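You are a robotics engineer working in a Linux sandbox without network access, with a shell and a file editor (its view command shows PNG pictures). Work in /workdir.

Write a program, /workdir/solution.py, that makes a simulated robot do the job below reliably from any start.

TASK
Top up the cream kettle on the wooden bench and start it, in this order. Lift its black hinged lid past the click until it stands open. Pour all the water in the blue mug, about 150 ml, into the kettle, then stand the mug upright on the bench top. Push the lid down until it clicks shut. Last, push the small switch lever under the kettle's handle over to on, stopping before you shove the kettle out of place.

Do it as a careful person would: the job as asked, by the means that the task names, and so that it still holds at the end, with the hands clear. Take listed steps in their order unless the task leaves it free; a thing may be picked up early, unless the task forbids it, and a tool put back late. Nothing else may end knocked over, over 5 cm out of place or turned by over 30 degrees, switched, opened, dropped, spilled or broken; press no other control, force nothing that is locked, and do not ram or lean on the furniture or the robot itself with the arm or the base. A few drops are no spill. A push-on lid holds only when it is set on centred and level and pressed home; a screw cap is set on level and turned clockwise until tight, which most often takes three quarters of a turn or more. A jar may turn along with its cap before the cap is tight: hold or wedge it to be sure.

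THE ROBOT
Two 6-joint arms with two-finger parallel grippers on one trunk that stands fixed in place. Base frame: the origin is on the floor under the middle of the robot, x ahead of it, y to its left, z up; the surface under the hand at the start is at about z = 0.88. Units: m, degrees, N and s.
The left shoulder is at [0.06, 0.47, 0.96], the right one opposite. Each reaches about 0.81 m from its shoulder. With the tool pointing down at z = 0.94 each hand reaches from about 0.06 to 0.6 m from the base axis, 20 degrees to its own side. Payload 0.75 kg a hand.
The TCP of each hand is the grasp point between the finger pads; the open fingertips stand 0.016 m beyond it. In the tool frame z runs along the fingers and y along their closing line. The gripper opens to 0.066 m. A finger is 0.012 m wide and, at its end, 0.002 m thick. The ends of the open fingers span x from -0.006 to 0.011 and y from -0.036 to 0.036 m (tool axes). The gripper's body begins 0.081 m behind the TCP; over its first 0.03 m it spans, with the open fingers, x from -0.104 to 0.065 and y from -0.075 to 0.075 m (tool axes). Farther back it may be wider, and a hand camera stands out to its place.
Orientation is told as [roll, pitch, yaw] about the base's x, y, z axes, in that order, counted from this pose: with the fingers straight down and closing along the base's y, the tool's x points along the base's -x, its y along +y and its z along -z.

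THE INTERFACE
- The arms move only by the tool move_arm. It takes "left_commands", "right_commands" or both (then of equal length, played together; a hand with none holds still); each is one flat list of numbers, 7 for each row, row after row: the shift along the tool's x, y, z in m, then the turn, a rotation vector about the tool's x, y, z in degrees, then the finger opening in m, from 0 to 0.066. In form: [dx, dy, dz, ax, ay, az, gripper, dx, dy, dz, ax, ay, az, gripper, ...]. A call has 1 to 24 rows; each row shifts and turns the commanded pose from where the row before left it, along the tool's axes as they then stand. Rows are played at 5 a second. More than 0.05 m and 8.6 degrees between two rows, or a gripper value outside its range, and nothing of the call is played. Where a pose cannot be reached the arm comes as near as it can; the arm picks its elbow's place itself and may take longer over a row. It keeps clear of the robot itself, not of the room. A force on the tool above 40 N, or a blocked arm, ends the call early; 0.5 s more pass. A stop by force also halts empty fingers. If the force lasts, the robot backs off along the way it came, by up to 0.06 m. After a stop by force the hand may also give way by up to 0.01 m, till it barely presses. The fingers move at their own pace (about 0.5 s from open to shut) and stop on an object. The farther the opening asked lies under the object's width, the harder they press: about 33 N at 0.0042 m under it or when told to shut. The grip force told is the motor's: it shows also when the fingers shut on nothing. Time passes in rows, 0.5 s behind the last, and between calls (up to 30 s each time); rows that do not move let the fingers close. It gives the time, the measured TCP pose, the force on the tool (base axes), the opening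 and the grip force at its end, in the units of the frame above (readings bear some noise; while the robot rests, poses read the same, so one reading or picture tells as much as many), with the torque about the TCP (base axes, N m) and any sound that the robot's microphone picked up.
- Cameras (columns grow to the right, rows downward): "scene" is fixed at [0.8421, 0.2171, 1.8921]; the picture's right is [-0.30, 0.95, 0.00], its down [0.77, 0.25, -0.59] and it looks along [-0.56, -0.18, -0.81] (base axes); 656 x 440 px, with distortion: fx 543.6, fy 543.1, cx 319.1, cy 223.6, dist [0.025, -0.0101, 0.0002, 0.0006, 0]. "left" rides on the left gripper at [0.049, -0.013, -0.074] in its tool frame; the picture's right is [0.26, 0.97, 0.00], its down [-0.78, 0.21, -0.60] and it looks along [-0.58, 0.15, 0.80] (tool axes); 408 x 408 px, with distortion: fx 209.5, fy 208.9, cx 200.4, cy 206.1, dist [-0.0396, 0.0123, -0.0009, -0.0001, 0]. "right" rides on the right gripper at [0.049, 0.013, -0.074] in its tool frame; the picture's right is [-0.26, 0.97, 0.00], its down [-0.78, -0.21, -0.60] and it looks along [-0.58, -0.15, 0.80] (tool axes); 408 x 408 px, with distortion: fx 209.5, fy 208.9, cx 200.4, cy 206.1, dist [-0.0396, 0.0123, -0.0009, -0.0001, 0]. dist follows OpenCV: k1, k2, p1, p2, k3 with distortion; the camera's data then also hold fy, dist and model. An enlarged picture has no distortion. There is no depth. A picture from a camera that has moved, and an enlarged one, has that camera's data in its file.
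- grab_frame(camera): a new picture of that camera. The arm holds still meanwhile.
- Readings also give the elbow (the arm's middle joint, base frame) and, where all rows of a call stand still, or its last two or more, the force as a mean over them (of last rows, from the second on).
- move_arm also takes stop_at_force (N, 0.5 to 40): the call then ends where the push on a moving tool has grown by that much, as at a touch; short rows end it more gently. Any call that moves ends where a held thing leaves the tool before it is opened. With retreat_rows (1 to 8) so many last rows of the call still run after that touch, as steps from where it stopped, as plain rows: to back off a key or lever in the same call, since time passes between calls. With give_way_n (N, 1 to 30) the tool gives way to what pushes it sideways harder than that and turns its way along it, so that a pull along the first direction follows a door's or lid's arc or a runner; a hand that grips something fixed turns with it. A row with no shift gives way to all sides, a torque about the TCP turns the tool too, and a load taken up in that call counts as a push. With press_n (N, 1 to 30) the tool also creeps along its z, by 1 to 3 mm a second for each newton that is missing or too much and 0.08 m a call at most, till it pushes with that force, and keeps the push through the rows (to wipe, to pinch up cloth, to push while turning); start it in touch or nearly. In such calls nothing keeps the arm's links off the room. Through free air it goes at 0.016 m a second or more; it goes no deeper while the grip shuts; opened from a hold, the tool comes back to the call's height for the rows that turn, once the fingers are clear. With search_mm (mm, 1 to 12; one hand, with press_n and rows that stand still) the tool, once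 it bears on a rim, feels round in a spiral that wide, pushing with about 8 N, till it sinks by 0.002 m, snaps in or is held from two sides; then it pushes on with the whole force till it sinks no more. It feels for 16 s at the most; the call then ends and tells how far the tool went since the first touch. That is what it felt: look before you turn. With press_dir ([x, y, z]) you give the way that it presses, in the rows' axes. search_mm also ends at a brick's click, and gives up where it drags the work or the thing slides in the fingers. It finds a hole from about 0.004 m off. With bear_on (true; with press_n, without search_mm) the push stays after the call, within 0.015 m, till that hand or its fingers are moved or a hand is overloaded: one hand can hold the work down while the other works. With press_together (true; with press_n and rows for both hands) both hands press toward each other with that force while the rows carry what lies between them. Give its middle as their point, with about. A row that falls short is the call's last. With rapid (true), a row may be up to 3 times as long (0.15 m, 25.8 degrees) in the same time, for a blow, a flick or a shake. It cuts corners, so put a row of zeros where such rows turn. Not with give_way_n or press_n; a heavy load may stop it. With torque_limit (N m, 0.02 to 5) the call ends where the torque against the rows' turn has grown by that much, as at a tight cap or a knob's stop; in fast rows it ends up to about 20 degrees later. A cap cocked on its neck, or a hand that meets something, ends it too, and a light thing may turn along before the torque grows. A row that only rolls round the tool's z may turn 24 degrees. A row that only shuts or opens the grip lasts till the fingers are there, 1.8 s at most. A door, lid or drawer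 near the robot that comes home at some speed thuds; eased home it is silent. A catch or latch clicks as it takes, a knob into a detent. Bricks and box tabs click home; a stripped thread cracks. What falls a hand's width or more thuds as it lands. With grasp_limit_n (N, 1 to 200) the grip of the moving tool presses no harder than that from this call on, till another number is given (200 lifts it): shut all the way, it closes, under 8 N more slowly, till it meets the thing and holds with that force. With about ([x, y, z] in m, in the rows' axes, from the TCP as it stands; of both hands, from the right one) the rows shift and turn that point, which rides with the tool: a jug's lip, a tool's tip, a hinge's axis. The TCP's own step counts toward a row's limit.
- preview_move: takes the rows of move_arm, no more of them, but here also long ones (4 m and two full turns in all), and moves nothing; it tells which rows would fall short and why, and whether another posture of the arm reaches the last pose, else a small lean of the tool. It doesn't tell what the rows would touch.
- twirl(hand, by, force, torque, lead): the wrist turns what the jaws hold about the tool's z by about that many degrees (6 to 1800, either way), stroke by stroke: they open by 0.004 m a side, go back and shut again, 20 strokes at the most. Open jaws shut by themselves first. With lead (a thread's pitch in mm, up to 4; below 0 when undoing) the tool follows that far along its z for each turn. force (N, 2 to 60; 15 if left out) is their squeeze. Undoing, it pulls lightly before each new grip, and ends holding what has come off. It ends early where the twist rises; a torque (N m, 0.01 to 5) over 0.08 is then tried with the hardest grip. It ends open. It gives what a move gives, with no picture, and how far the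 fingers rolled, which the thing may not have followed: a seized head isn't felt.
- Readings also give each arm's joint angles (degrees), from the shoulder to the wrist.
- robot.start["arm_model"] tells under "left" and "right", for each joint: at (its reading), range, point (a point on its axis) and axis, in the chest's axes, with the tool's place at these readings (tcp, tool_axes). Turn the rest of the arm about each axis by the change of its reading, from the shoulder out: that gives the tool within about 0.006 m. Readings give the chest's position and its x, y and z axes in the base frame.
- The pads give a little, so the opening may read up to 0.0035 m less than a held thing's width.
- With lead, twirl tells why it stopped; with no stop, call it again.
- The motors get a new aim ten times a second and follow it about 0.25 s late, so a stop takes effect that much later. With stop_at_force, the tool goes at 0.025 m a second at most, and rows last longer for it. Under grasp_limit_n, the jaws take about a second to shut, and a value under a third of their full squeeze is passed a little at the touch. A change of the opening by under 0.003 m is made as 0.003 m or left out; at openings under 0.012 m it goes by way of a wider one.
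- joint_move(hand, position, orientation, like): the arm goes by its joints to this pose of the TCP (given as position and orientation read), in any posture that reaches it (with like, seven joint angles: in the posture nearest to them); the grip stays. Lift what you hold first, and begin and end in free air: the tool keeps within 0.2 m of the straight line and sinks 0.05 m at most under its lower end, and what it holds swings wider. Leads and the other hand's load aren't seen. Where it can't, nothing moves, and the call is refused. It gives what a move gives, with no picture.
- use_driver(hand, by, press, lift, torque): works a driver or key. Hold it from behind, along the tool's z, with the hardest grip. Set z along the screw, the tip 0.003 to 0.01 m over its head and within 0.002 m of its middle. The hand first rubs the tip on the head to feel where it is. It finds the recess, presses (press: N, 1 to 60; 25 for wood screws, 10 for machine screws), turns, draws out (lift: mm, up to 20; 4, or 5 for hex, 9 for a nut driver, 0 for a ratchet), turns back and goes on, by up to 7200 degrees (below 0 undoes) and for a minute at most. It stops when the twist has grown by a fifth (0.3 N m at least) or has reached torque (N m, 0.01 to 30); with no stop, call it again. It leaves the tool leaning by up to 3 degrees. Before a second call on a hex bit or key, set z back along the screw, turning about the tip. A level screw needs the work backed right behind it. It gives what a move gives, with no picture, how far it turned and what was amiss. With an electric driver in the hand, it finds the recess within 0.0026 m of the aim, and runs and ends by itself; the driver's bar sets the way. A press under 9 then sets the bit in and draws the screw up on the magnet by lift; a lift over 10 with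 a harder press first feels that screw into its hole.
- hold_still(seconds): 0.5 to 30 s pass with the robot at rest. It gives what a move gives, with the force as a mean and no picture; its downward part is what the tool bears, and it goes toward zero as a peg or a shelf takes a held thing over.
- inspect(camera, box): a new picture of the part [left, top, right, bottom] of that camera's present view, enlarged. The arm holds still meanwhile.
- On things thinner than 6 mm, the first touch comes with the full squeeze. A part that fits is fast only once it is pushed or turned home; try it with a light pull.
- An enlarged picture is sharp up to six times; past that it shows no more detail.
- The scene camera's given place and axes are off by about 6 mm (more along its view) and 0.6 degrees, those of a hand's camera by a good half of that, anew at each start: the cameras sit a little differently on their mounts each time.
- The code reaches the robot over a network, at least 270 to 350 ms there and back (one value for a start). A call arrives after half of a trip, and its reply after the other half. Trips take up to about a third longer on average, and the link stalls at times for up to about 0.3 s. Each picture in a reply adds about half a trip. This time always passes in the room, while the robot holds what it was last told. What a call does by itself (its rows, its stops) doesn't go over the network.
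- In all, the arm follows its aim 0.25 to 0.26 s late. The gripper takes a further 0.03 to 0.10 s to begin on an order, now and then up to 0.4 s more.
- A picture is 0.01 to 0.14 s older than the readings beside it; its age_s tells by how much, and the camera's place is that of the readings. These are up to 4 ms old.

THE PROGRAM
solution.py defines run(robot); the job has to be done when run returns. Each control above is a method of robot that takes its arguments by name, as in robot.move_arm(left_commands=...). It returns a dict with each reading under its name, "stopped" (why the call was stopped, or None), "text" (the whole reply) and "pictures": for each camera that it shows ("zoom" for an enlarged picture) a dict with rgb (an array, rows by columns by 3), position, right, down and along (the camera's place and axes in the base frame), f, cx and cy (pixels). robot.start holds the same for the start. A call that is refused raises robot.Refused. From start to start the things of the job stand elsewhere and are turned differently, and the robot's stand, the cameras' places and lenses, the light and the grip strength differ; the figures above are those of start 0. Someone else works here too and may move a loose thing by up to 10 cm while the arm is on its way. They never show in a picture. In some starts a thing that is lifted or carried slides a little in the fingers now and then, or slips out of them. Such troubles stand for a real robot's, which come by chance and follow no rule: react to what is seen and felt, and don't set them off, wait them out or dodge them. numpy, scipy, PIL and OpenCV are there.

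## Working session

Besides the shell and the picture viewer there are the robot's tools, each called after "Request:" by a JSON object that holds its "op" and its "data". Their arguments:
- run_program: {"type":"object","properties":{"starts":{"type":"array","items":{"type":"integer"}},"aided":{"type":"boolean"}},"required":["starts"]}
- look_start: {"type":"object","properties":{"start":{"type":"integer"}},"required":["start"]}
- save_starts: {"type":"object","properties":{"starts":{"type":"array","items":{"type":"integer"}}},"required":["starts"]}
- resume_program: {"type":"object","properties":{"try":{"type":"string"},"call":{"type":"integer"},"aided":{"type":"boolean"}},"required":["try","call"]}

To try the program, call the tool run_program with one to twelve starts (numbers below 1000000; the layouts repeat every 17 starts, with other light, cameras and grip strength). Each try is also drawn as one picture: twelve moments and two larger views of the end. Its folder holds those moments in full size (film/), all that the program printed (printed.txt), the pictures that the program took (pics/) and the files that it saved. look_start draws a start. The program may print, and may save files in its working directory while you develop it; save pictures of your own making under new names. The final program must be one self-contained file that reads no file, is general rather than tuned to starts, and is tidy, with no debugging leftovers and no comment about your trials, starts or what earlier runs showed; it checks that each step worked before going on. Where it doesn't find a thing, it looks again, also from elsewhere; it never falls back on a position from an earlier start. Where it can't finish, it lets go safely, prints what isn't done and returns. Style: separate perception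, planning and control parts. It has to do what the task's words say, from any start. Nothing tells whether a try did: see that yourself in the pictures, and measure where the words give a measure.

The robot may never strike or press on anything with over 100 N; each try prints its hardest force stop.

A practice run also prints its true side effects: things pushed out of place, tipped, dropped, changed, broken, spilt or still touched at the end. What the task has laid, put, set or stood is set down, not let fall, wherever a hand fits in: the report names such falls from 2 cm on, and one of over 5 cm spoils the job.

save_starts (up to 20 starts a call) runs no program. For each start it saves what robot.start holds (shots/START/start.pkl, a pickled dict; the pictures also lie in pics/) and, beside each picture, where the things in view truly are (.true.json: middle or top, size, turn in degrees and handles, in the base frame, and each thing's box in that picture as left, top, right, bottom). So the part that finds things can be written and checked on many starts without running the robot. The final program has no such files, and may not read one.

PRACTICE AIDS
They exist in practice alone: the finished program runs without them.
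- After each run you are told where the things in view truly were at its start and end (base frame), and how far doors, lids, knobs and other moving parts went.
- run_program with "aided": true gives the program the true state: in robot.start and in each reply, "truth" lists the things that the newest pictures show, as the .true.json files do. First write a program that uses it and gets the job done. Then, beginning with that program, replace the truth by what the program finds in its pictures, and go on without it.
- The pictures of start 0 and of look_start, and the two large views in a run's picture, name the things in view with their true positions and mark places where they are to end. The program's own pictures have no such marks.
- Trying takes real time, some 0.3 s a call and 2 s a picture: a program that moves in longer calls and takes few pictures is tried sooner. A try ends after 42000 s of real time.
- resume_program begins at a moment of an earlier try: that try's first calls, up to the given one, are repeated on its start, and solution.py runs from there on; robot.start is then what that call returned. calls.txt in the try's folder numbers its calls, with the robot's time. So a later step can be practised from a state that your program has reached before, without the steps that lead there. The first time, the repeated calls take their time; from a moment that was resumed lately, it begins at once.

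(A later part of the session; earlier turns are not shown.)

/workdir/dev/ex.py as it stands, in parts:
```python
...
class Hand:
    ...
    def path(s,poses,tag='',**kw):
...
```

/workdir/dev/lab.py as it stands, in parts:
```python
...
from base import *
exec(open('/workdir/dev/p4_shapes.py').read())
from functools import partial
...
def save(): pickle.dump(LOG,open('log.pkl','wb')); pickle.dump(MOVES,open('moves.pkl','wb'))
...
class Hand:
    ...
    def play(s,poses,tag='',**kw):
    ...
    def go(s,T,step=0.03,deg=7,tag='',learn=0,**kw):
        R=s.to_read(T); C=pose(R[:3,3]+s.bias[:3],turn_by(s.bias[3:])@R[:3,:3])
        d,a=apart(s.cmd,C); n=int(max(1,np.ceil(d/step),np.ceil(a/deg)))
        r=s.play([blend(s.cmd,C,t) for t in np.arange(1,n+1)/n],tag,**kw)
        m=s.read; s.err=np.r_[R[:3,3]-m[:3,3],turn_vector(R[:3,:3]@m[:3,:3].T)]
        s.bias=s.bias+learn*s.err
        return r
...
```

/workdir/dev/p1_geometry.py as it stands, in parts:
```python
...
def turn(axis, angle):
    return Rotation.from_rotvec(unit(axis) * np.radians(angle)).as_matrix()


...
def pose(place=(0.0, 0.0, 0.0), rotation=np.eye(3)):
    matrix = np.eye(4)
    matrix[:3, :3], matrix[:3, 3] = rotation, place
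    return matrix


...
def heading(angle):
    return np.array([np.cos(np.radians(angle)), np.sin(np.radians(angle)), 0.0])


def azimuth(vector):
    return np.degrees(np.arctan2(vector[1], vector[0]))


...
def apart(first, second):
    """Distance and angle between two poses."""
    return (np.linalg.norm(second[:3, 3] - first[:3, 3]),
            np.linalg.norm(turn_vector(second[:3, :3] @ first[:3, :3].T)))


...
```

View /workdir/tmp/a.png

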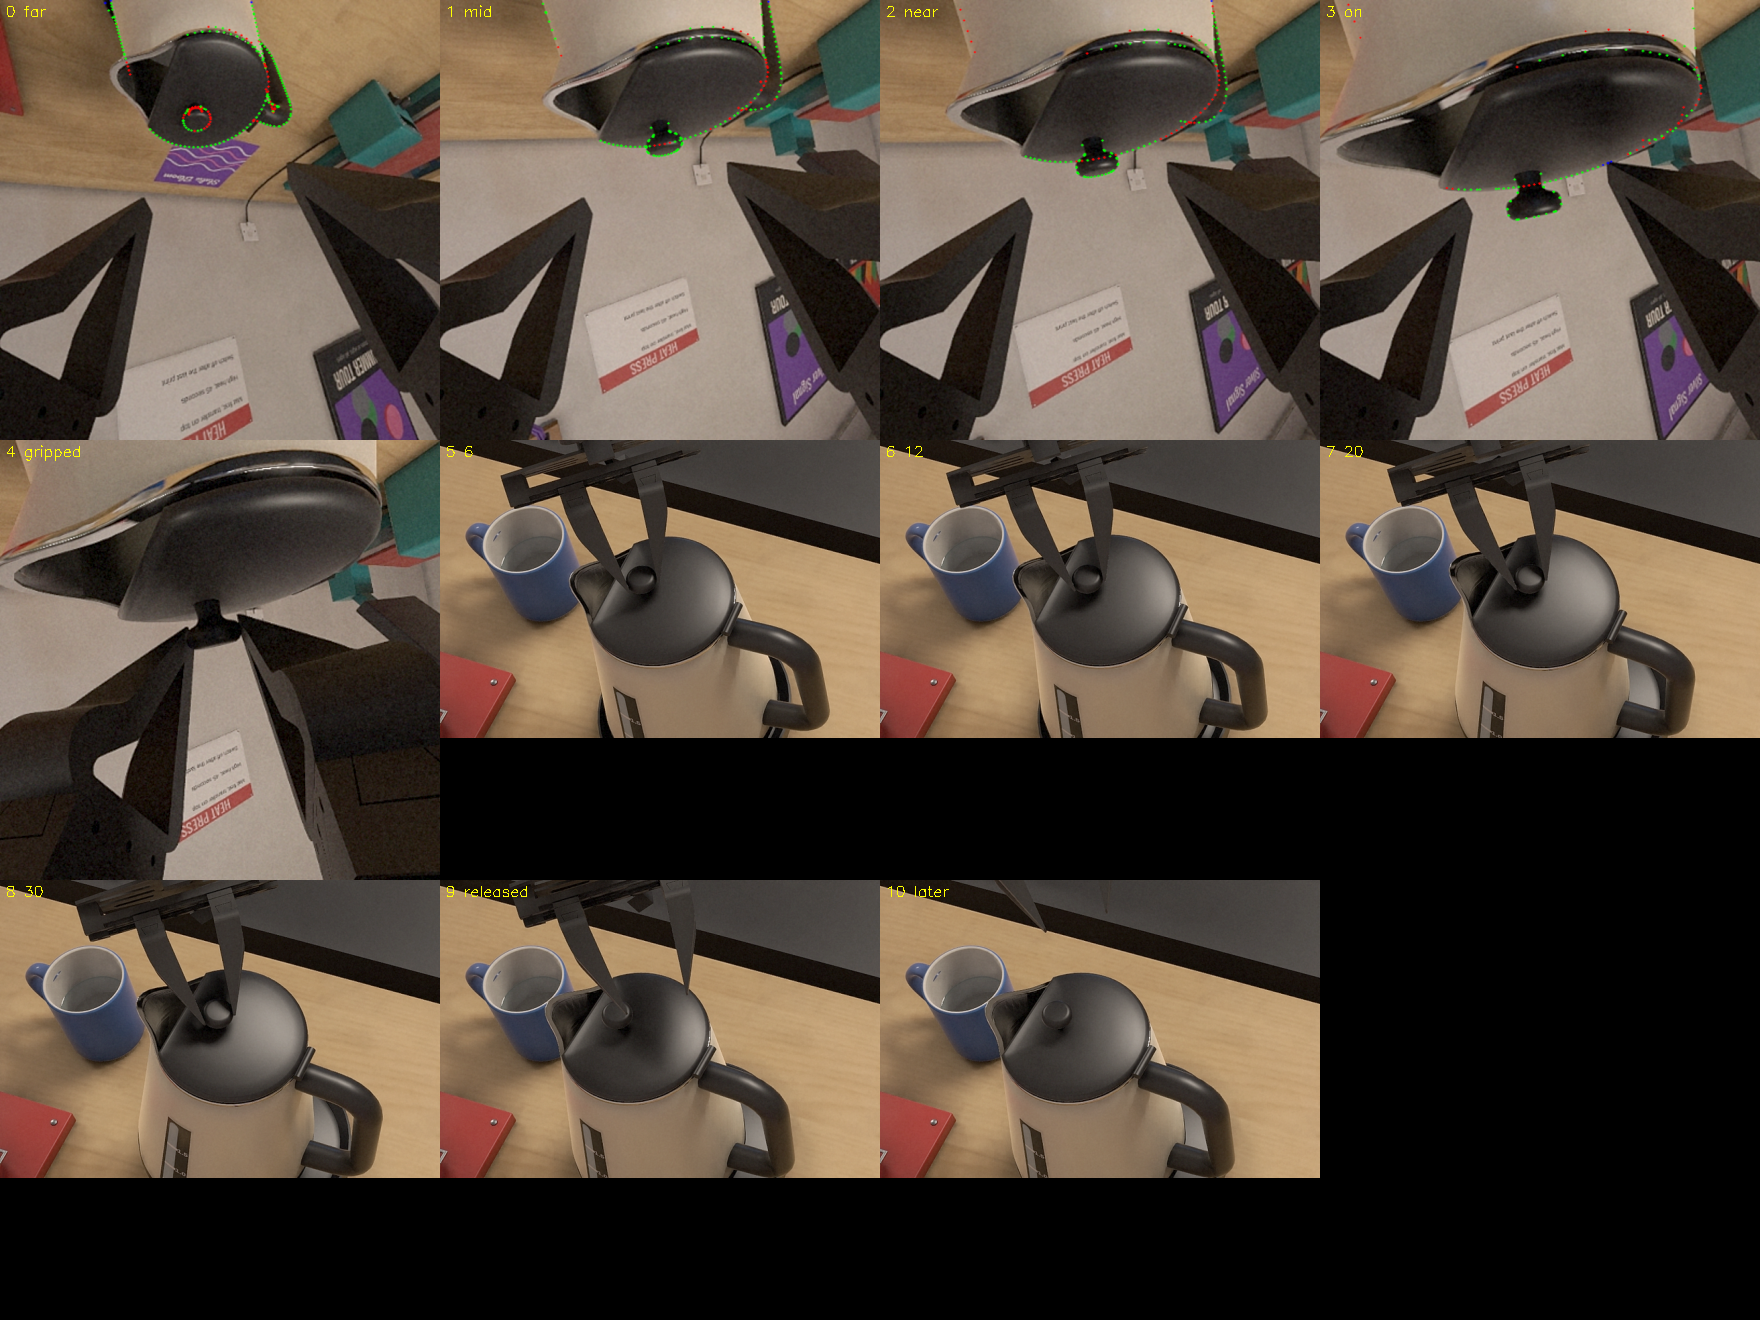

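```bash
cd /workdir/dev && cat > p6_arm.py <<'EOF'
# ---------------------------------------------------------------------------
# Planning: the arm's kinematics.
# ---------------------------------------------------------------------------

class Arm:
    """Waist, shoulder, elbow and a wrist of roll, bend and spin, with the elbow up."""

    def __init__(self, start, side):
        model = start["arm_model"][side]
        points = np.array(model["point"]) + start["chest position"]
        self.shoulder = points[1]
        self.upper = np.linalg.norm(points[3] - points[1])
        self.fore = np.linalg.norm(points[5] - points[3])
        self.hand = np.linalg.norm(np.array(model["tcp"]) + start["chest position"] - points[5])

    def bearing(self, point):
        return azimuth(point - self.shoulder)

    def wrist(self, tool):
        return tool[:3, 3] - self.hand * tool[:3, 2]

    def stretch(self, tool):
        """The share of the arm's full length that a pose takes."""
        return np.linalg.norm(self.wrist(tool) - self.shoulder) / (self.upper + self.fore)

    def angles(self, tool):
        out = self.wrist(tool) - self.shoulder
        length = min(np.linalg.norm(out), self.upper + self.fore - 1e-6)
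        at_shoulder, at_wrist = (np.degrees(np.arccos((a * a + length ** 2 - b * b) / (2 * a * length)))
                                 for a, b in ((self.upper, self.fore), (self.fore, self.upper)))
        lean = np.degrees(np.arctan2(np.hypot(*out[:2]), out[2]))
        forearm = turn(Z, azimuth(out)) @ turn(Y, lean + at_wrist)
        local = forearm.T @ tool[:3, :3]
        return np.array([azimuth(out), lean - at_shoulder, at_shoulder + at_wrist,
                         azimuth(local[:, 2]), np.degrees(np.arccos(np.clip(local[2, 2], -1, 1))),
                         np.degrees(np.arctan2(local[2, 1], -local[2, 0]))])

    def joints(self, angles):
        """The places of elbow and wrist, and the tool's pose."""
        waist, shoulder, elbow, roll, bend, spin = angles
        upper = turn(Z, waist) @ turn(Y, shoulder)
        forearm = upper @ turn(Y, elbow)
        axes = forearm @ turn(Z, roll) @ turn(Y, bend) @ turn(Z, spin)
        elbow_place = self.shoulder + self.upper * upper[:, 2]
        wrist_place = elbow_place + self.fore * forearm[:, 2]
        return elbow_place, wrist_place, pose(wrist_place + self.hand * axes[:, 2], axes)

    def tool(self, angles):
        return self.joints(angles)[2]
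EOF
sed -i "s#^exec(open('/workdir/dev/p4_shapes.py').read())#for f in ['p4_shapes','p6_arm']: exec(open(f'/workdir/dev/{f}.py').read())#" lab.py
python3 -c "
from lab import *
d=pickle.load(open('../shots/0/start.pkl','rb'))
a=Arm(d,'right'); print(a.shoulder,a.upper,a.fore,a.hand)
for m in pickle.load(open('../runs/006_start0/moves.pkl','rb'))[::4]:
    q=a.angles(m['read']); print(q.round(1),m['q'],apart(a.tool(q),m['read']))
"
cat > /workdir/solution.py <<'EOF'
import sys; sys.path.insert(0,'/workdir/dev')
from lab import *
def run(robot):
    rng=np.random.default_rng(1)
    for side,sg in (('right',1),('left',-1)):
        h=Hand(robot,side); a=Arm(robot.start,side)
        h.go(pose([0.27,-0.3*sg,1.2],aim(30*sg,70)))
        for k in range(7):
            while True:
                b=sg*rng.uniform(62,80); r=rng.uniform(0.33,0.66); p=a.shoulder*[1,1,0]+r*heading(b)+Z*rng.uniform(1.0,1.2)
                T=pose(p,aim(b+rng.uniform(-30,30),rng.uniform(25,70),rng.uniform(-30,30)))
                if a.stretch(T)<0.95 and p[0]<0.27 and a.angles(T)[4]>25: break
            h.go(T); q=a.angles(T)
            for j in range(7):
                q2=q+rng.choice([-1,1],6)*rng.uniform(0.1,3.5,6)
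                h.go(a.tool(q2),step=0.01)
                if j==3: h.play([h.cmd]*5)
        h.go(pose([0.27,-0.3*sg,1.2],aim(30*sg,70))); h.go(pose([0.25,-0.45*sg,1.2],aim(10*sg,80)))
    save()
EOF
```

```text
[ 0.0599 -0.4699  0.9599] 0.30588097358286276 0.299910486645599 0.1997051326330898
[ 26.3 -10.6  71.8   0.9 100.5  -3.2] [26.3, -21.8, 0.0, 83.1, 1.0, 100.5, -3.3] (np.float64(2.5438405243138006e-16), np.float64(7.565377270020465e-15))
[ 46.    2.3  85.7 -14.8  39.5  14.2] [46.1, -9.0, 0.0, 96.9, -14.8, 39.6, 14.2] (np.float64(2.6766507790745728e-16), np.float64(1.1923709810900586e-14))
[ 45.4  11.9  82.4 -12.6  32.5  11.4] [45.4, 0.7, 0.0, 93.6, -12.5, 32.6, 11.2] (np.float64(1.3877787807814457e-17), np.float64(9.643176354784468e-15))
[ 44.8  12.   82.5 -12.4  32.1  11. ] [44.8, 0.7, 0.0, 93.8, -12.3, 32.1, 10.8] (np.float64(1.6711069443220838e-16), np.float64(1.6943078025550778e-14))
[ 45.   11.9  82.9 -11.9  32.   10.4] [45.0, 0.6, 0.0, 94.1, -11.8, 32.1, 10.2] (np.float64(1.1857187100668868e-16), np.float64(1.0552535135869978e-14))
[ 45.2  11.5  83.  -12.5  31.2  10.9] [45.2, 0.3, 0.0, 94.2, -12.5, 31.3, 10.9] (np.float64(3.2159359137519293e-16), np.float64(3.4191605579804156e-14))
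[ 46.3  11.5  83.4 -17.2  26.3  16.3] [46.4, 0.2, 0.0, 94.7, -17.4, 26.3, 16.4] (np.float64(8.886119947416683e-17), np.float64(1.3772278057290409e-14))
[ 49.3   1.1  86.5 -23.7  24.6  21.9] [49.3, -10.1, 0.0, 97.7, -23.5, 24.7, 21.7] (np.float64(2.618455766672135e-16), np.float64(1.6734644327376154e-14))
```

Request:
{"op": "run_program", "data": {"starts": [7,13], "aided": true}}

```text
start 7: the program ran to its end; ended at 244 s after 132 calls; force stops 0; side effects: none; picture: runs/007_start7/film.png
truly, at the start (base frame, m): kettle lid middle [0.449, -0.071, 1.095], turned to -0.0 degrees (shut 0.0, open 82.0); mug middle [0.329, -0.343, 0.927], turned 73.0 degrees; kettle middle [0.45, -0.043, 0.994], turned 90.0 degrees; merchandise bench top [0.615, -0.35, 0.88], turned -90.0 degrees; kettle switch middle [0.547, -0.019, 0.918], turned to -0.0 degrees (shut 0.0, open 14.0); heat press heat knob middle [0.4, 0.477, 0.932], turned to 0.0 degrees (shut 0.0, open 270.0); heat press power switch middle [0.406, 0.427, 0.934], turned to -12.0 degrees (shut -12.0, open 12.0); badge blank middle [0.35, -0.654, 0.882], turned -90.0 degrees; badge press ram middle [0.565, -0.3, 1.027], slid to -0.0 (shut 0.0, open 0.078); badge blank middle [0.44, -0.654, 0.882], turned -90.0 degrees; heat press lid middle [0.579, 0.7, 1.217], turned to 55.0 degrees (shut -1.0, open 55.0); badge press lever middle [0.621, -0.3, 1.255], turned to -0.0 degrees (shut 0.0, open 60.0); badge blank middle [0.53, -0.654, 0.882], turned -90.0 degrees
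truly, at the end (base frame, m): kettle lid middle [0.449, -0.071, 1.095], turned to -0.0 degrees (shut 0.0, open 82.0); mug middle [0.329, -0.343, 0.927], turned 73.0 degrees; kettle middle [0.45, -0.043, 0.994], turned 90.0 degrees; merchandise bench top [0.615, -0.35, 0.88], turned -90.0 degrees; kettle switch middle [0.547, -0.019, 0.918], turned to -0.0 degrees (shut 0.0, open 14.0); heat press heat knob middle [0.4, 0.477, 0.932], turned to 0.0 degrees (shut 0.0, open 270.0); heat press power switch middle [0.406, 0.427, 0.934], turned to -12.0 degrees (shut -12.0, open 12.0); badge blank middle [0.35, -0.654, 0.882], turned -90.0 degrees; badge press ram middle [0.565, -0.3, 1.027], slid to -0.0 (shut 0.0, open 0.078); badge press lever middle [0.621, -0.3, 1.255], turned to -0.0 degrees (shut 0.0, open 60.0); heat press lid middle [0.579, 0.7, 1.217], turned to 55.0 degrees (shut -1.0, open 55.0); badge blank middle [0.44, -0.654, 0.882], turned -90.0 degrees
truly, parts that move: kettle lid turns from 0 (shut) to 82 (open) degrees: -0 at the start, -0 to -0 on the way, -0 at the end; kettle switch turns from 0 (shut) to 14 (open) degrees: -0 at the start, -0 to -0 on the way, -0 at the end; heat press heat knob turns from 0 (shut) to 270 (open) degrees: 0 at the start, 0 to 0 on the way, 0 at the end; heat press power switch turns from -12 (shut) to 12 (open) degrees: -12 at the start, -12 to -12 on the way, -12 at the end; badge press ram slides from 0 (shut) to 78 (open) mm: -0 at the start, -0 to -0 on the way, -0 at the end; heat press lid turns from -1 (shut) to 55 (open) degrees: 55 at the start, 55 to 55 on the way, 55 at the end; badge press lever turns from 0 (shut) to 60 (open) degrees: -0 at the start, -0 to -0 on the way, -0 at the end
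right mount 1.0 [ 0.047   0.0104 -0.0759]
left mount 1.0 [ 0.0482 -0.0094 -0.0725]

start 13: the program ran to its end; ended at 248 s after 132 calls; force stops 0; side effects: none; picture: runs/007_start13/film.png
truly, at the start (base frame, m): kettle lid middle [0.449, 0.024, 1.095], turned to -0.0 degrees (shut 0.0, open 82.0); mug middle [0.38, -0.275, 0.927], turned 29.0 degrees; kettle middle [0.45, 0.052, 0.994], turned 90.0 degrees; merchandise bench top [0.615, -0.25, 0.88], turned -90.0 degrees; kettle switch middle [0.547, 0.076, 0.918], turned to -0.0 degrees (shut 0.0, open 14.0); heat press power switch middle [0.406, 0.527, 0.934], turned to -12.0 degrees (shut -12.0, open 12.0); heat press heat knob middle [0.4, 0.577, 0.932], turned to 0.0 degrees (shut 0.0, open 270.0); badge blank middle [0.35, -0.559, 0.882], turned -90.0 degrees; badge blank middle [0.44, -0.559, 0.882], turned -90.0 degrees; badge blank middle [0.53, -0.559, 0.882], turned -90.0 degrees; badge press ram middle [0.565, -0.2, 1.027], slid to -0.0 (shut 0.0, open 0.078); heat press lid middle [0.579, 0.8, 1.217], turned to 55.0 degrees (shut -1.0, open 55.0); badge press lever middle [0.621, -0.2, 1.255], turned to -0.0 degrees (shut 0.0, open 60.0)
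truly, at the end (base frame, m): kettle lid middle [0.449, 0.024, 1.095], turned to -0.0 degrees (shut 0.0, open 82.0); mug middle [0.38, -0.275, 0.927], turned 29.0 degrees; kettle middle [0.45, 0.052, 0.994], turned 90.0 degrees; merchandise bench top [0.615, -0.25, 0.88], turned -90.0 degrees; kettle switch middle [0.547, 0.076, 0.918], turned to -0.0 degrees (shut 0.0, open 14.0); heat press power switch middle [0.406, 0.527, 0.934], turned to -12.0 degrees (shut -12.0, open 12.0); heat press heat knob middle [0.4, 0.577, 0.932], turned to 0.0 degrees (shut 0.0, open 270.0); badge blank middle [0.35, -0.559, 0.882], turned -90.0 degrees; badge blank middle [0.44, -0.559, 0.882], turned -90.0 degrees; badge blank middle [0.53, -0.559, 0.882], turned -90.0 degrees; badge press ram middle [0.565, -0.2, 1.027], slid to -0.0 (shut 0.0, open 0.078)
truly, parts that move: kettle lid turns from 0 (shut) to 82 (open) degrees: -0 at the start, -0 to -0 on the way, -0 at the end; kettle switch turns from 0 (shut) to 14 (open) degrees: -0 at the start, -0 to -0 on the way, -0 at the end; heat press power switch turns from -12 (shut) to 12 (open) degrees: -12 at the start, -12 to -12 on the way, -12 at the end; heat press heat knob turns from 0 (shut) to 270 (open) degrees: 0 at the start, 0 to 0 on the way, 0 at the end; badge press ram slides from 0 (shut) to 78 (open) mm: -0 at the start, -0 to -0 on the way, -0 at the end; heat press lid turns from -1 (shut) to 55 (open) degrees: 55 at the start, 55 to 55 on the way, 55 at the end; badge press lever turns from 0 (shut) to 60 (open) degrees: -0 at the start, -0 to -0 on the way, -0 at the end
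right mount 1.0 [ 0.0474  0.0149 -0.0755]
left mount 0.9480519 [ 0.049  -0.0118 -0.0719]
```

```bash
cd /workdir; ls; ls dev runs; wc -l dev/*.py; cat dev/p0_head.py dev/p1_geometry.py
```

```text
dev
pics
runs
shots
solution.py
start0
tmp
dev:
__pycache__
base.py
bundle.py
ex.py
fing0.py
fing1.py
kfit.py
kfit2.py
kfit3.py
kin.py
krect.py
lab.py
mfit.py
mont.py
ov0.py
p0_head.py
p1_geometry.py
p3_edges.py
p4_shapes.py
p6_arm.py

runs:
002_start0
003_start0
004_start0
005_start8
006_start0
007_start13
007_start7
   29 dev/base.py
   41 dev/bundle.py
   46 dev/ex.py
   13 dev/fing0.py
   63 dev/fing1.py
   45 dev/kfit.py
   13 dev/kfit2.py
   40 dev/kfit3.py
   37 dev/kin.py
    9 dev/krect.py
   70 dev/lab.py
   23 dev/mfit.py
   15 dev/mont.py
   17 dev/ov0.py
   10 dev/p0_head.py
   72 dev/p1_geometry.py
  270 dev/p3_edges.py
  101 dev/p4_shapes.py
   49 dev/p6_arm.py
  963 total
import itertools
from typing import NamedTuple

import cv2
import numpy as np
from scipy.ndimage import map_coordinates, maximum_filter
from scipy.spatial import ConvexHull
from scipy.spatial.transform import Rotation

BENCH_Z = 0.88
# ---------------------------------------------------------------------------
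# Geometry helpers. A pose is a 4 x 4 matrix; angles are in degrees.
# ---------------------------------------------------------------------------

X, Y, Z = np.eye(3)
TOOL_DOWN = np.diag([-1.0, 1.0, -1.0])


def unit(v):
    v = np.asarray(v, float)
    return v / np.maximum(np.linalg.norm(v, axis=-1, keepdims=True), 1e-12)


def turn(axis, angle):
    return Rotation.from_rotvec(unit(axis) * np.radians(angle)).as_matrix()


def turn_vector(rotation):
    return Rotation.from_matrix(rotation).as_rotvec(degrees=True)


def turn_by(vector):
    return Rotation.from_rotvec(vector, degrees=True).as_matrix()


def pose(place=(0.0, 0.0, 0.0), rotation=np.eye(3)):
    matrix = np.eye(4)
    matrix[:3, :3], matrix[:3, 3] = rotation, place
    return matrix


def swing(pivot, rotation):
    """The rigid motion that turns everything about a point."""
    return pose(pivot - rotation @ pivot, rotation)


def carry(motion, points):
    return np.asarray(points) @ motion[:3, :3].T + motion[:3, 3]


def heading(angle):
    return np.array([np.cos(np.radians(angle)), np.sin(np.radians(angle)), 0.0])


def azimuth(vector):
    return np.degrees(np.arctan2(vector[1], vector[0]))


def wrap(angle):
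    return (angle + 180.0) % 360.0 - 180.0


def aim(bearing, dip, roll=0.0):
    """Tool axes with the fingers pointing along a bearing, so far below level."""
    return turn(Z, bearing) @ turn(Y, dip - 90.0) @ TOOL_DOWN @ turn(Z, roll)


def blend(first, second, share):
    step = turn_vector(second[:3, :3] @ first[:3, :3].T)
    return pose(first[:3, 3] + share * (second[:3, 3] - first[:3, 3]),
                turn_by(share * step) @ first[:3, :3])


def apart(first, second):
    """Distance and angle between two poses."""
    return (np.linalg.norm(second[:3, 3] - first[:3, 3]),
            np.linalg.norm(turn_vector(second[:3, :3] @ first[:3, :3].T)))


def standing(place, yaw):
    """Pose of a thing that stands upright on the bench."""
    return pose([place[0], place[1], BENCH_Z], turn(Z, yaw))
```

```bash
cd /workdir; cat dev/p3_edges.py
```

```text
# ---------------------------------------------------------------------------
# Perception: outlines of shapes, and fitting them to pictures.
# ---------------------------------------------------------------------------

DARK, CREAM, BLUE, WHITE = range(4)


class Outline(NamedTuple):
    """Points on a thing's edges, the ways along and out across each, and the colour inside."""
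    points: np.ndarray
    along: np.ndarray
    outward: np.ndarray
    colour: np.ndarray

    def only(self, keep):
        return Outline(*(field[keep] for field in self))

    def moved(self, motion):
        back = motion[:3, :3].T
        return Outline(carry(motion, self.points), self.along @ back, self.outward @ back, self.colour)


def joined(*outlines):
    return Outline(*(np.concatenate(fields) for fields in zip(*outlines)))


class Surface:
    """Pairs of neighbouring surface points; the silhouette runs between those that face apart."""

    def __init__(self, grids, colour):
        ends = [np.concatenate(grid, axis=-1) for grid in grids]
        self.first = np.concatenate([part.reshape(-1, 6) for g in ends for part in (g[:-1], g[:, :-1])])
        self.second = np.concatenate([part.reshape(-1, 6) for g in ends for part in (g[1:], g[:, 1:])])
        self.colour = colour

    def silhouette(self, eye):
        a, b = (((eye - end[:, :3]) * end[:, 3:]).sum(1) for end in (self.first, self.second))
        cross = a * b < 0
        share = (a[cross] / (a[cross] - b[cross]))[:, None]
        found = self.first[cross] + share * (self.second[cross] - self.first[cross])
        points, normals = found[:, :3], unit(found[:, 3:])
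        return Outline(points, unit(np.cross(points - eye, normals)), normals,
                       np.full(len(points), self.colour))


def turned_surface(profile, colour, around=72, step=0.006):
    """A solid of revolution from its (radius, height) corners, listed from the bottom up."""
    rows = []
    for start, end in zip(np.array(profile[:-1]), np.array(profile[1:])):
        along = unit(end - start)
        for share in np.linspace(0, 1, int(np.linalg.norm(end - start) / step) + 2):
            rows.append([*(start + share * (end - start)), along[1], -along[0]])
    radius, height, out, up = np.array(rows).T[:, :, None, None]
    spokes = np.array([heading(a) for a in np.linspace(0, 360, around + 1)])
    return Surface([(radius * spokes + height * Z, out * spokes + up * Z)], colour)


def spaced(path, step):
    """Points at even steps along a line of corners."""
    path = np.array(path, float)
    length = np.r_[0, np.cumsum(np.linalg.norm(np.diff(path, axis=0), axis=1))]
    at = np.linspace(0, length[-1], int(length[-1] / step) + 2)
    return np.stack([np.interp(at, length, column) for column in path.T], axis=1)


def tube_surface(path, radius, colour, step=0.005):
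    """A round bar along a path that lies in the x-z plane."""
    line = spaced(path, step)
    side = np.cross(unit(np.gradient(line, axis=0)), Y)
    angle = np.linspace(0, 2 * np.pi, 13)[None, :, None]
    normals = np.cos(angle) * side[:, None] + np.sin(angle) * Y
    return Surface([(line[:, None] + radius * normals, normals)], colour)


def hull_surface(corners, colour, step=0.003):
    """The convex solid with these corners."""
    hull = ConvexHull(corners)
    grids = []
    for face, neighbours in enumerate(hull.neighbors):
        for other in neighbours[neighbours > face]:
            normals = hull.equations[[face, other], :3]
            if normals[0] @ normals[1] < 0.9999:
                edge = np.intersect1d(hull.simplices[face], hull.simplices[other])
                line = spaced(hull.points[edge], step)
                line = (line[:-1] + line[1:]) / 2
                grids.append((np.stack([line, line], 1), np.broadcast_to(normals, (len(line), 2, 3))))
    return Surface(grids, colour)


def box_corners(low, high):
    return np.array(list(itertools.product(*zip(low, high))))


def ring(radius, height, colour, around=72):
    """A level circle with the colour inside it."""
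    out = np.array([heading(a) for a in np.arange(0, 360, 360 / around)])
    return Outline(radius * out + height * Z, np.cross(Z, out), out, np.full(around, colour))


def seam(radius, height, colour, eye):
    """The near side of a circle round a turned body, with the colour below it."""
    circle = ring(radius, height, colour)
    near = (unit((eye - circle.points) * [1, 1, 0]) * circle.outward).sum(1) > 0.15
    return circle._replace(outward=np.tile(Z, (len(near), 1))).only(near)


def unhidden(outline, eye, profile, reach=0.26):
    """The part of an outline that a turned body with this profile does not hide."""
    steps = np.arange(0.004, reach, 0.004)[None, :, None]
    rays = outline.points[:, None] + steps * unit(eye - outline.points)[:, None]
    radius, height = np.array(profile).T
    body = np.interp(rays[..., 2], height, radius, left=0, right=0) - 0.0008
    return outline.only(~(np.hypot(rays[..., 0], rays[..., 1]) < body).any(1))


class View:
    """A picture, its lens and its camera's pose."""

    def __init__(self, picture):
        self.picture = picture
        self.camera = pose(picture["position"], Rotation.from_matrix(
            np.array([picture[axis] for axis in ("right", "down", "along")]).T).as_matrix())
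        rgb = cv2.GaussianBlur(picture["rgb"].astype(np.float32), (0, 0), 0.9)
        total = rgb.sum(2) + 24.0
        self.light = np.log(total / np.percentile(total, 90))
        self.blue = (rgb[..., 2] - rgb[..., 0]) / total
        self.green = (rgb[..., 1] - rgb[..., 0]) / total
        self.height, self.width = total.shape
        self.free = np.zeros(total.shape, np.float32)
        self.free[3:-3, 3:-3] = 1.0

    @property
    def eye(self):
        return self.camera[:3, 3]

    def pixels(self, points):
        local = (np.asarray(points) - self.eye) @ self.camera[:3, :3]
        depth = np.maximum(local[..., 2], 0.005)
        x, y = np.clip(local[..., 0] / depth, -2, 2), np.clip(local[..., 1] / depth, -2, 2)
        k1, k2, p1, p2, _ = self.picture.get("dist", np.zeros(5))
        r2 = x * x + y * y
        scale = 1 + k1 * r2 + k2 * r2 * r2
        u = x * scale + 2 * p1 * x * y + p2 * (r2 + 2 * x * x)
        v = y * scale + p1 * (r2 + 2 * y * y) + 2 * p2 * x * y
        focal = self.picture["f"]
        return np.stack([focal * u + self.picture["cx"],
                         self.picture.get("fy", focal) * v + self.picture["cy"]], axis=-1)

    def pixels_per_metre(self, point):
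        return self.picture["f"] / np.linalg.norm(point - self.eye)

    @staticmethod
    def sample(layer, pixels):
        flat = pixels.reshape(-1, 2)
        values = map_coordinates(layer, [flat[:, 1], flat[:, 0]], order=1, mode="nearest")
        return values.reshape(pixels.shape[:-1])

    def cover(self, corners, margin):
        """Leave out of all fits what a convex solid hides."""
        hidden = np.zeros(self.free.shape, np.uint8)
        cv2.fillConvexPoly(hidden, cv2.convexHull(np.round(self.pixels(corners)).astype(np.int32)), 1)
        self.free[cv2.dilate(hidden, np.ones((2 * margin + 1,) * 2, np.uint8)) > 0] = 0.0

    def trace(self, outline):
        """Each outline point's pixel, and the direction across the edge there."""
        here = self.pixels(outline.points)
        across = unit(self.pixels(outline.points + 2e-4 * outline.along) - here)[:, ::-1] * [1, -1]
        outward = self.pixels(outline.points + 2e-4 * outline.outward) - here
        return here, across * np.sign((across * outward).sum(1, keepdims=True))

    def contrast(self, pixels, across, colour, gap=1.3):
        """From 0 to 1: how much the picture looks like the expected edge at these pixels."""
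        inner, outer = pixels - gap * across, pixels + gap * across
        light_in, blue_in = self.sample(self.light, inner), self.sample(self.blue, inner)
        lighter = self.sample(self.light, outer) - light_in
        bluer = self.sample(self.blue, outer) - blue_in
        dark = lighter / 0.5 * np.clip((-0.15 - light_in) / 0.4, 0, 1)
        cream = np.hypot(lighter / 0.4, bluer / 0.07) * np.clip((light_in + 1.1) / 0.4, 0, 1) - 0.1
        blue = (lighter / 1.0 - bluer / 0.16) * np.clip((blue_in + 0.14) / 0.08, 0, 1)
        white = -lighter / 0.35 * np.clip((blue_in + 0.14) / 0.06, 0, 1) * np.clip((light_in + 0.9) / 0.4, 0, 1)
        strength = np.maximum(np.choose(colour, [dark, cream, blue, white]), 0)
        return strength / (0.6 + strength) * self.sample(self.free, pixels)

    def match(self, outline, slack=1.5):
        """Mean contrast along the part of an outline that is in view."""
        here, across = self.trace(outline)
        offsets = np.linspace(-slack, slack, 3)[None, :, None]
        found = self.contrast(here[:, None] + offsets * across[:, None], across[:, None],
                              outline.colour[:, None]).max(1)
        return found.sum() / (self.sample(self.free, here).sum() + 5.0)


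class Fit(NamedTuple):
    pose: np.ndarray
    support: float
    count: int


def seen_outline(view, shape, at):
    return shape(carry(np.linalg.inv(at), view.eye)).moved(at)


def nearest_edges(view, outline, reach):
    """Offset in pixels to the likeliest edge across each outline point, and its contrast."""
    here, across = view.trace(outline)
    offsets = np.arange(-reach - 1.0, reach + 1.01, 0.5)
    profile = view.contrast(here[:, None] + offsets[None, :, None] * across[:, None],
                            across[:, None], outline.colour[:, None])
    before, middle, after = profile[:, :-2], profile[:, 1:-1], profile[:, 2:]
    peaks = np.where((middle >= before) & (middle > after), middle, 0.0)
    best = (peaks * np.exp(-0.5 * (offsets[1:-1] / reach) ** 2)).argmax(1)
    rows = np.arange(len(best))
    low, top, high = before[rows, best], middle[rows, best], after[rows, best]
    fine = np.clip(0.25 * (high - low) / np.maximum(2 * top - low - high, 1e-6), -0.25, 0.25)
    return here, across, offsets[best + 1] + fine, peaks[rows, best] * view.sample(view.free, here)


def refine(view, shape, start, expected, pivot, spread, reaches=(9, 6, 4, 3, 2, 2)):
    """Move a shape onto the picture's edges; spread says how far from expected it may well be."""
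    spread = np.array(spread, float)

    def motion(steps):
        return pose(steps[3:] * spread[3:]) @ swing(pivot, turn_by(steps[:3] * spread[:3]))

    offset = start @ np.linalg.inv(expected)
    steps = np.r_[turn_vector(offset[:3, :3]), carry(offset, pivot) - pivot] / spread
    for reach in reaches:
        at = motion(steps) @ expected
        outline = seen_outline(view, shape, at)
        here, across, gap, strength = nearest_edges(view, outline, reach)
        points = carry(np.linalg.inv(motion(steps)), outline.points)
        slope = np.stack([((view.pixels(carry(motion(steps + 0.01 * one), points)) - here) * across).sum(1)
                          for one in np.eye(6)], axis=1) / 0.01
        change = np.zeros(6)
        for scale in (reach, reach / 2, reach / 3, reach / 3):
            weight = 0.25 * strength ** 2 / (1 + ((gap - slope @ change) / scale) ** 2) ** 2
            change = np.linalg.solve(slope.T @ (weight[:, None] * slope) + np.eye(6),
                                     slope.T @ (weight * gap) - steps)
        steps = steps + change
    at = motion(steps) @ expected
    here, _, gap, strength = nearest_edges(view, seen_outline(view, shape, at), 2)
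    agree = int(((strength > 0.2) & (np.abs(gap) < 1.5)).sum())
    return Fit(at, agree / max(view.sample(view.free, here).sum(), 1.0), agree)


def shifted_guesses(view, shape, expected, radius, count):
    """Poses at which the shape, slid across the picture by up to radius pixels, matches best."""
    outline = seen_outline(view, shape, expected)
    outline = outline.only(slice(None, None, max(1, len(outline.points) // 160)))
    here, across = view.trace(outline)
    steps = np.arange(-radius, radius + 1, 3.0)
    shifts = np.stack(np.meshgrid(steps, steps), axis=-1)
    score = view.contrast(here + shifts[:, :, None], across, outline.colour, gap=3.0).sum(2)
    peaks = np.argwhere(score == maximum_filter(score, size=5))
    middle = outline.points.mean(0)
    sideways = np.linalg.svd((middle - view.eye)[None])[2][1:]
    slope = (view.pixels(middle + 1e-3 * sideways) - view.pixels(middle)) / 1e-3
    guesses = []
    for row, column in sorted(peaks, key=lambda peak: -score[tuple(peak)])[:count]:
        target = middle + np.linalg.solve(slope.T, shifts[row, column]) @ sideways
        bend = np.cross(unit(middle - view.eye), unit(target - view.eye))
        guesses.append(swing(view.eye, turn_by(np.degrees(bend))) @ expected)
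    return guesses


def fit_shape(view, shape, expected, pivot, spread, radius):
    """The best of several fits that begin round the expected pose."""
    starts = [expected] + shifted_guesses(view, shape, expected, radius, 3)
    return max((refine(view, shape, start, expected, pivot, spread) for start in starts),
               key=lambda fit: fit.count)
```

```bash
cd /workdir; cat dev/p4_shapes.py dev/p6_arm.py
```

```text
# ---------------------------------------------------------------------------
# Perception: the shapes of the things. Each has its origin on the bench under
# its axis, z up and x toward its handle.
# ---------------------------------------------------------------------------

KETTLE_WALL = [(0.0778, 0.0316), (0.0745, 0.08), (0.0676, 0.14), (0.0591, 0.2086)]
KETTLE_BASE = [(0.0865, 0.0), (0.0885, 0.0), (0.0885, 0.022), (0.0865, 0.022)]
KETTLE_PROFILE = KETTLE_BASE[1:3] + [(0.0778, 0.0221)] + KETTLE_WALL + [(0.0591, 0.212)]
KETTLE_RIM_HEIGHT = 0.212
KETTLE_HANDLE = [(x, 0.0, z) for x, z in (
    (0.0798, 0.0535), (0.101, 0.0583), (0.1134, 0.063), (0.122, 0.0705), (0.1267, 0.0809),
    (0.1276, 0.0941), (0.1224, 0.1674), (0.1196, 0.1801), (0.1134, 0.189), (0.1039, 0.1941),
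    (0.0909, 0.1953), (0.0631, 0.1939))]
LID_PROFILE = [(0.057, 0.2113), (0.059, 0.2133), (0.059, 0.2153), (0.055, 0.2173),
               (0.04, 0.2209), (0.02, 0.223), (0.002, 0.2237)]
LID_FRONT = -0.040
LID_HINGE = np.array([0.062, 0.0, 0.215])
LID_OPEN = 82.0
KNOB = np.array([-0.013, 0.0, 0.238])
KNOB_PROFILE = [(0.0058, 0.2247), (0.0058, 0.2306), (0.0096, 0.2336), (0.0116, 0.2366),
                (0.0116, 0.2393), (0.0086, 0.2418), (0.001, 0.2423)]
SWITCH_BEARING = -60.0
SWITCH_PIVOT = np.array([0.0726, 0.0, 0.038])
SWITCH_PADDLE = box_corners((0.0978, -0.0111, 0.034), (0.1247, 0.0111, 0.042))
SWITCH_ON = 14.0

MUG_PROFILE = [(0.0357, 0.0013), (0.0368, 0.0041), (0.039, 0.093), (0.038, 0.0945)]
MUG_HEIGHT = 0.095
MUG_RIM_RADIUS = 0.0375
MUG_HANDLE = [(0.039 + 0.0315 * np.cos(a), 0.0, 0.052 + 0.029 * np.sin(a))
              for a in np.radians(np.linspace(-80, 80, 12))]

FINGER = np.array([(x, y, z) for z, xs, ys in ((0.016, (-0.0004, 0.0091), (0.0, 0.0019)),
                                               (-0.045, (-0.0219, 0.0216), (0.0058, 0.0279)))
                   for x in xs for y in ys])
FINGER_ROOT = np.array([(x, y, z) for x, z in ((-0.029, -0.066), (0.03, -0.05), (0.032, -0.056), (0.029, -0.066))
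                        for y in (0.0075, 0.031)])

SURFACES = {
    "base": turned_surface(KETTLE_BASE, DARK),
    "wall": turned_surface(KETTLE_WALL, CREAM),
    "handle": tube_surface(KETTLE_HANDLE, 0.0112, DARK),
    "lid": turned_surface([(0.002, 0.2112)] + LID_PROFILE, DARK, step=1.0),
    "knob": turned_surface(KNOB_PROFILE, DARK, around=24),
    "paddle": hull_surface(SWITCH_PADDLE, DARK),
    "mug": turned_surface([(0.0337, 0.0013)] + MUG_PROFILE, BLUE, step=0.004),
    "mug handle": tube_surface(MUG_HANDLE, 0.0062, BLUE, step=0.003),
}


def part_outline(name, placing, eye):
    return SURFACES[name].silhouette(carry(np.linalg.inv(placing), eye)).moved(placing)


def lid_placing(angle):
    return swing(LID_HINGE, turn(Y, angle))


def switch_placing(angle):
    return pose(rotation=turn(Z, SWITCH_BEARING)) @ swing(SWITCH_PIVOT, turn(Y, angle))


def lid_outline(angle, eye):
    placing = lid_placing(angle)
    disc = SURFACES["lid"].silhouette(carry(np.linalg.inv(placing), eye))
    disc = disc.only(disc.points[:, 0] > LID_FRONT).moved(placing)
    return joined(disc, part_outline("knob", placing @ pose(KNOB * X), eye))


def switch_outline(angle, eye):
    return unhidden(part_outline("paddle", switch_placing(angle), eye), eye, KETTLE_PROFILE)


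def kettle_outline(eye, lid=0.0, switch=0.0):
    """The kettle's edges; lid or switch is None where its angle isn't known."""
    wall = SURFACES["wall"].silhouette(eye)
    top = seam(*KETTLE_WALL[-1], CREAM, eye)
    parts = [SURFACES["base"].silhouette(eye), SURFACES["handle"].silhouette(eye),
             seam(*KETTLE_WALL[0], DARK, eye), top.only(top.points[:, 0] > -0.025),
             wall.only((wall.points[:, 0] > -0.03) | (wall.points[:, 2] < 0.17))]
    if lid is not None:
        parts.append(lid_outline(lid, eye))
    if switch is not None:
        parts.append(switch_outline(switch, eye))
    return unhidden(joined(*parts), eye, KETTLE_PROFILE)


def mug_outline(eye):
    body = SURFACES["mug"].silhouette(eye)
    if eye[2] < MUG_HEIGHT + 0.005:
        return body
    return joined(body, ring(MUG_RIM_RADIUS, MUG_HEIGHT, WHITE))


def finger_corners(corners, opening):
    return [(corners + Y * opening / 2) * [1, side, 1] for side in (1, -1)]


def fingers_outline(eye, opening=0.066):
    edges = joined(*(hull_surface(finger, DARK).silhouette(eye) for finger in finger_corners(FINGER, opening)))
    return edges.only(edges.points[:, 2] > -0.03)
# ---------------------------------------------------------------------------
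# Planning: the arm's kinematics.
# ---------------------------------------------------------------------------

class Arm:
    """Waist, shoulder, elbow and a wrist of roll, bend and spin, with the elbow up."""

    def __init__(self, start, side):
        model = start["arm_model"][side]
        points = np.array(model["point"]) + start["chest position"]
        self.shoulder = points[1]
        self.upper = np.linalg.norm(points[3] - points[1])
        self.fore = np.linalg.norm(points[5] - points[3])
        self.hand = np.linalg.norm(np.array(model["tcp"]) + start["chest position"] - points[5])

    def bearing(self, point):
        return azimuth(point - self.shoulder)

    def wrist(self, tool):
        return tool[:3, 3] - self.hand * tool[:3, 2]

    def stretch(self, tool):
        """The share of the arm's full length that a pose takes."""
        return np.linalg.norm(self.wrist(tool) - self.shoulder) / (self.upper + self.fore)

    def angles(self, tool):
        out = self.wrist(tool) - self.shoulder
        length = min(np.linalg.norm(out), self.upper + self.fore - 1e-6)
        at_shoulder, at_wrist = (np.degrees(np.arccos((a * a + length ** 2 - b * b) / (2 * a * length)))
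                                 for a, b in ((self.upper, self.fore), (self.fore, self.upper)))
        lean = np.degrees(np.arctan2(np.hypot(*out[:2]), out[2]))
        forearm = turn(Z, azimuth(out)) @ turn(Y, lean + at_wrist)
        local = forearm.T @ tool[:3, :3]
        return np.array([azimuth(out), lean - at_shoulder, at_shoulder + at_wrist,
                         azimuth(local[:, 2]), np.degrees(np.arccos(np.clip(local[2, 2], -1, 1))),
                         np.degrees(np.arctan2(local[2, 1], -local[2, 0]))])

    def joints(self, angles):
        """The places of elbow and wrist, and the tool's pose."""
        waist, shoulder, elbow, roll, bend, spin = angles
        upper = turn(Z, waist) @ turn(Y, shoulder)
        forearm = upper @ turn(Y, elbow)
        axes = forearm @ turn(Z, roll) @ turn(Y, bend) @ turn(Z, spin)
        elbow_place = self.shoulder + self.upper * upper[:, 2]
        wrist_place = elbow_place + self.fore * forearm[:, 2]
        return elbow_place, wrist_place, pose(wrist_place + self.hand * axes[:, 2], axes)

    def tool(self, angles):
        return self.joints(angles)[2]
```

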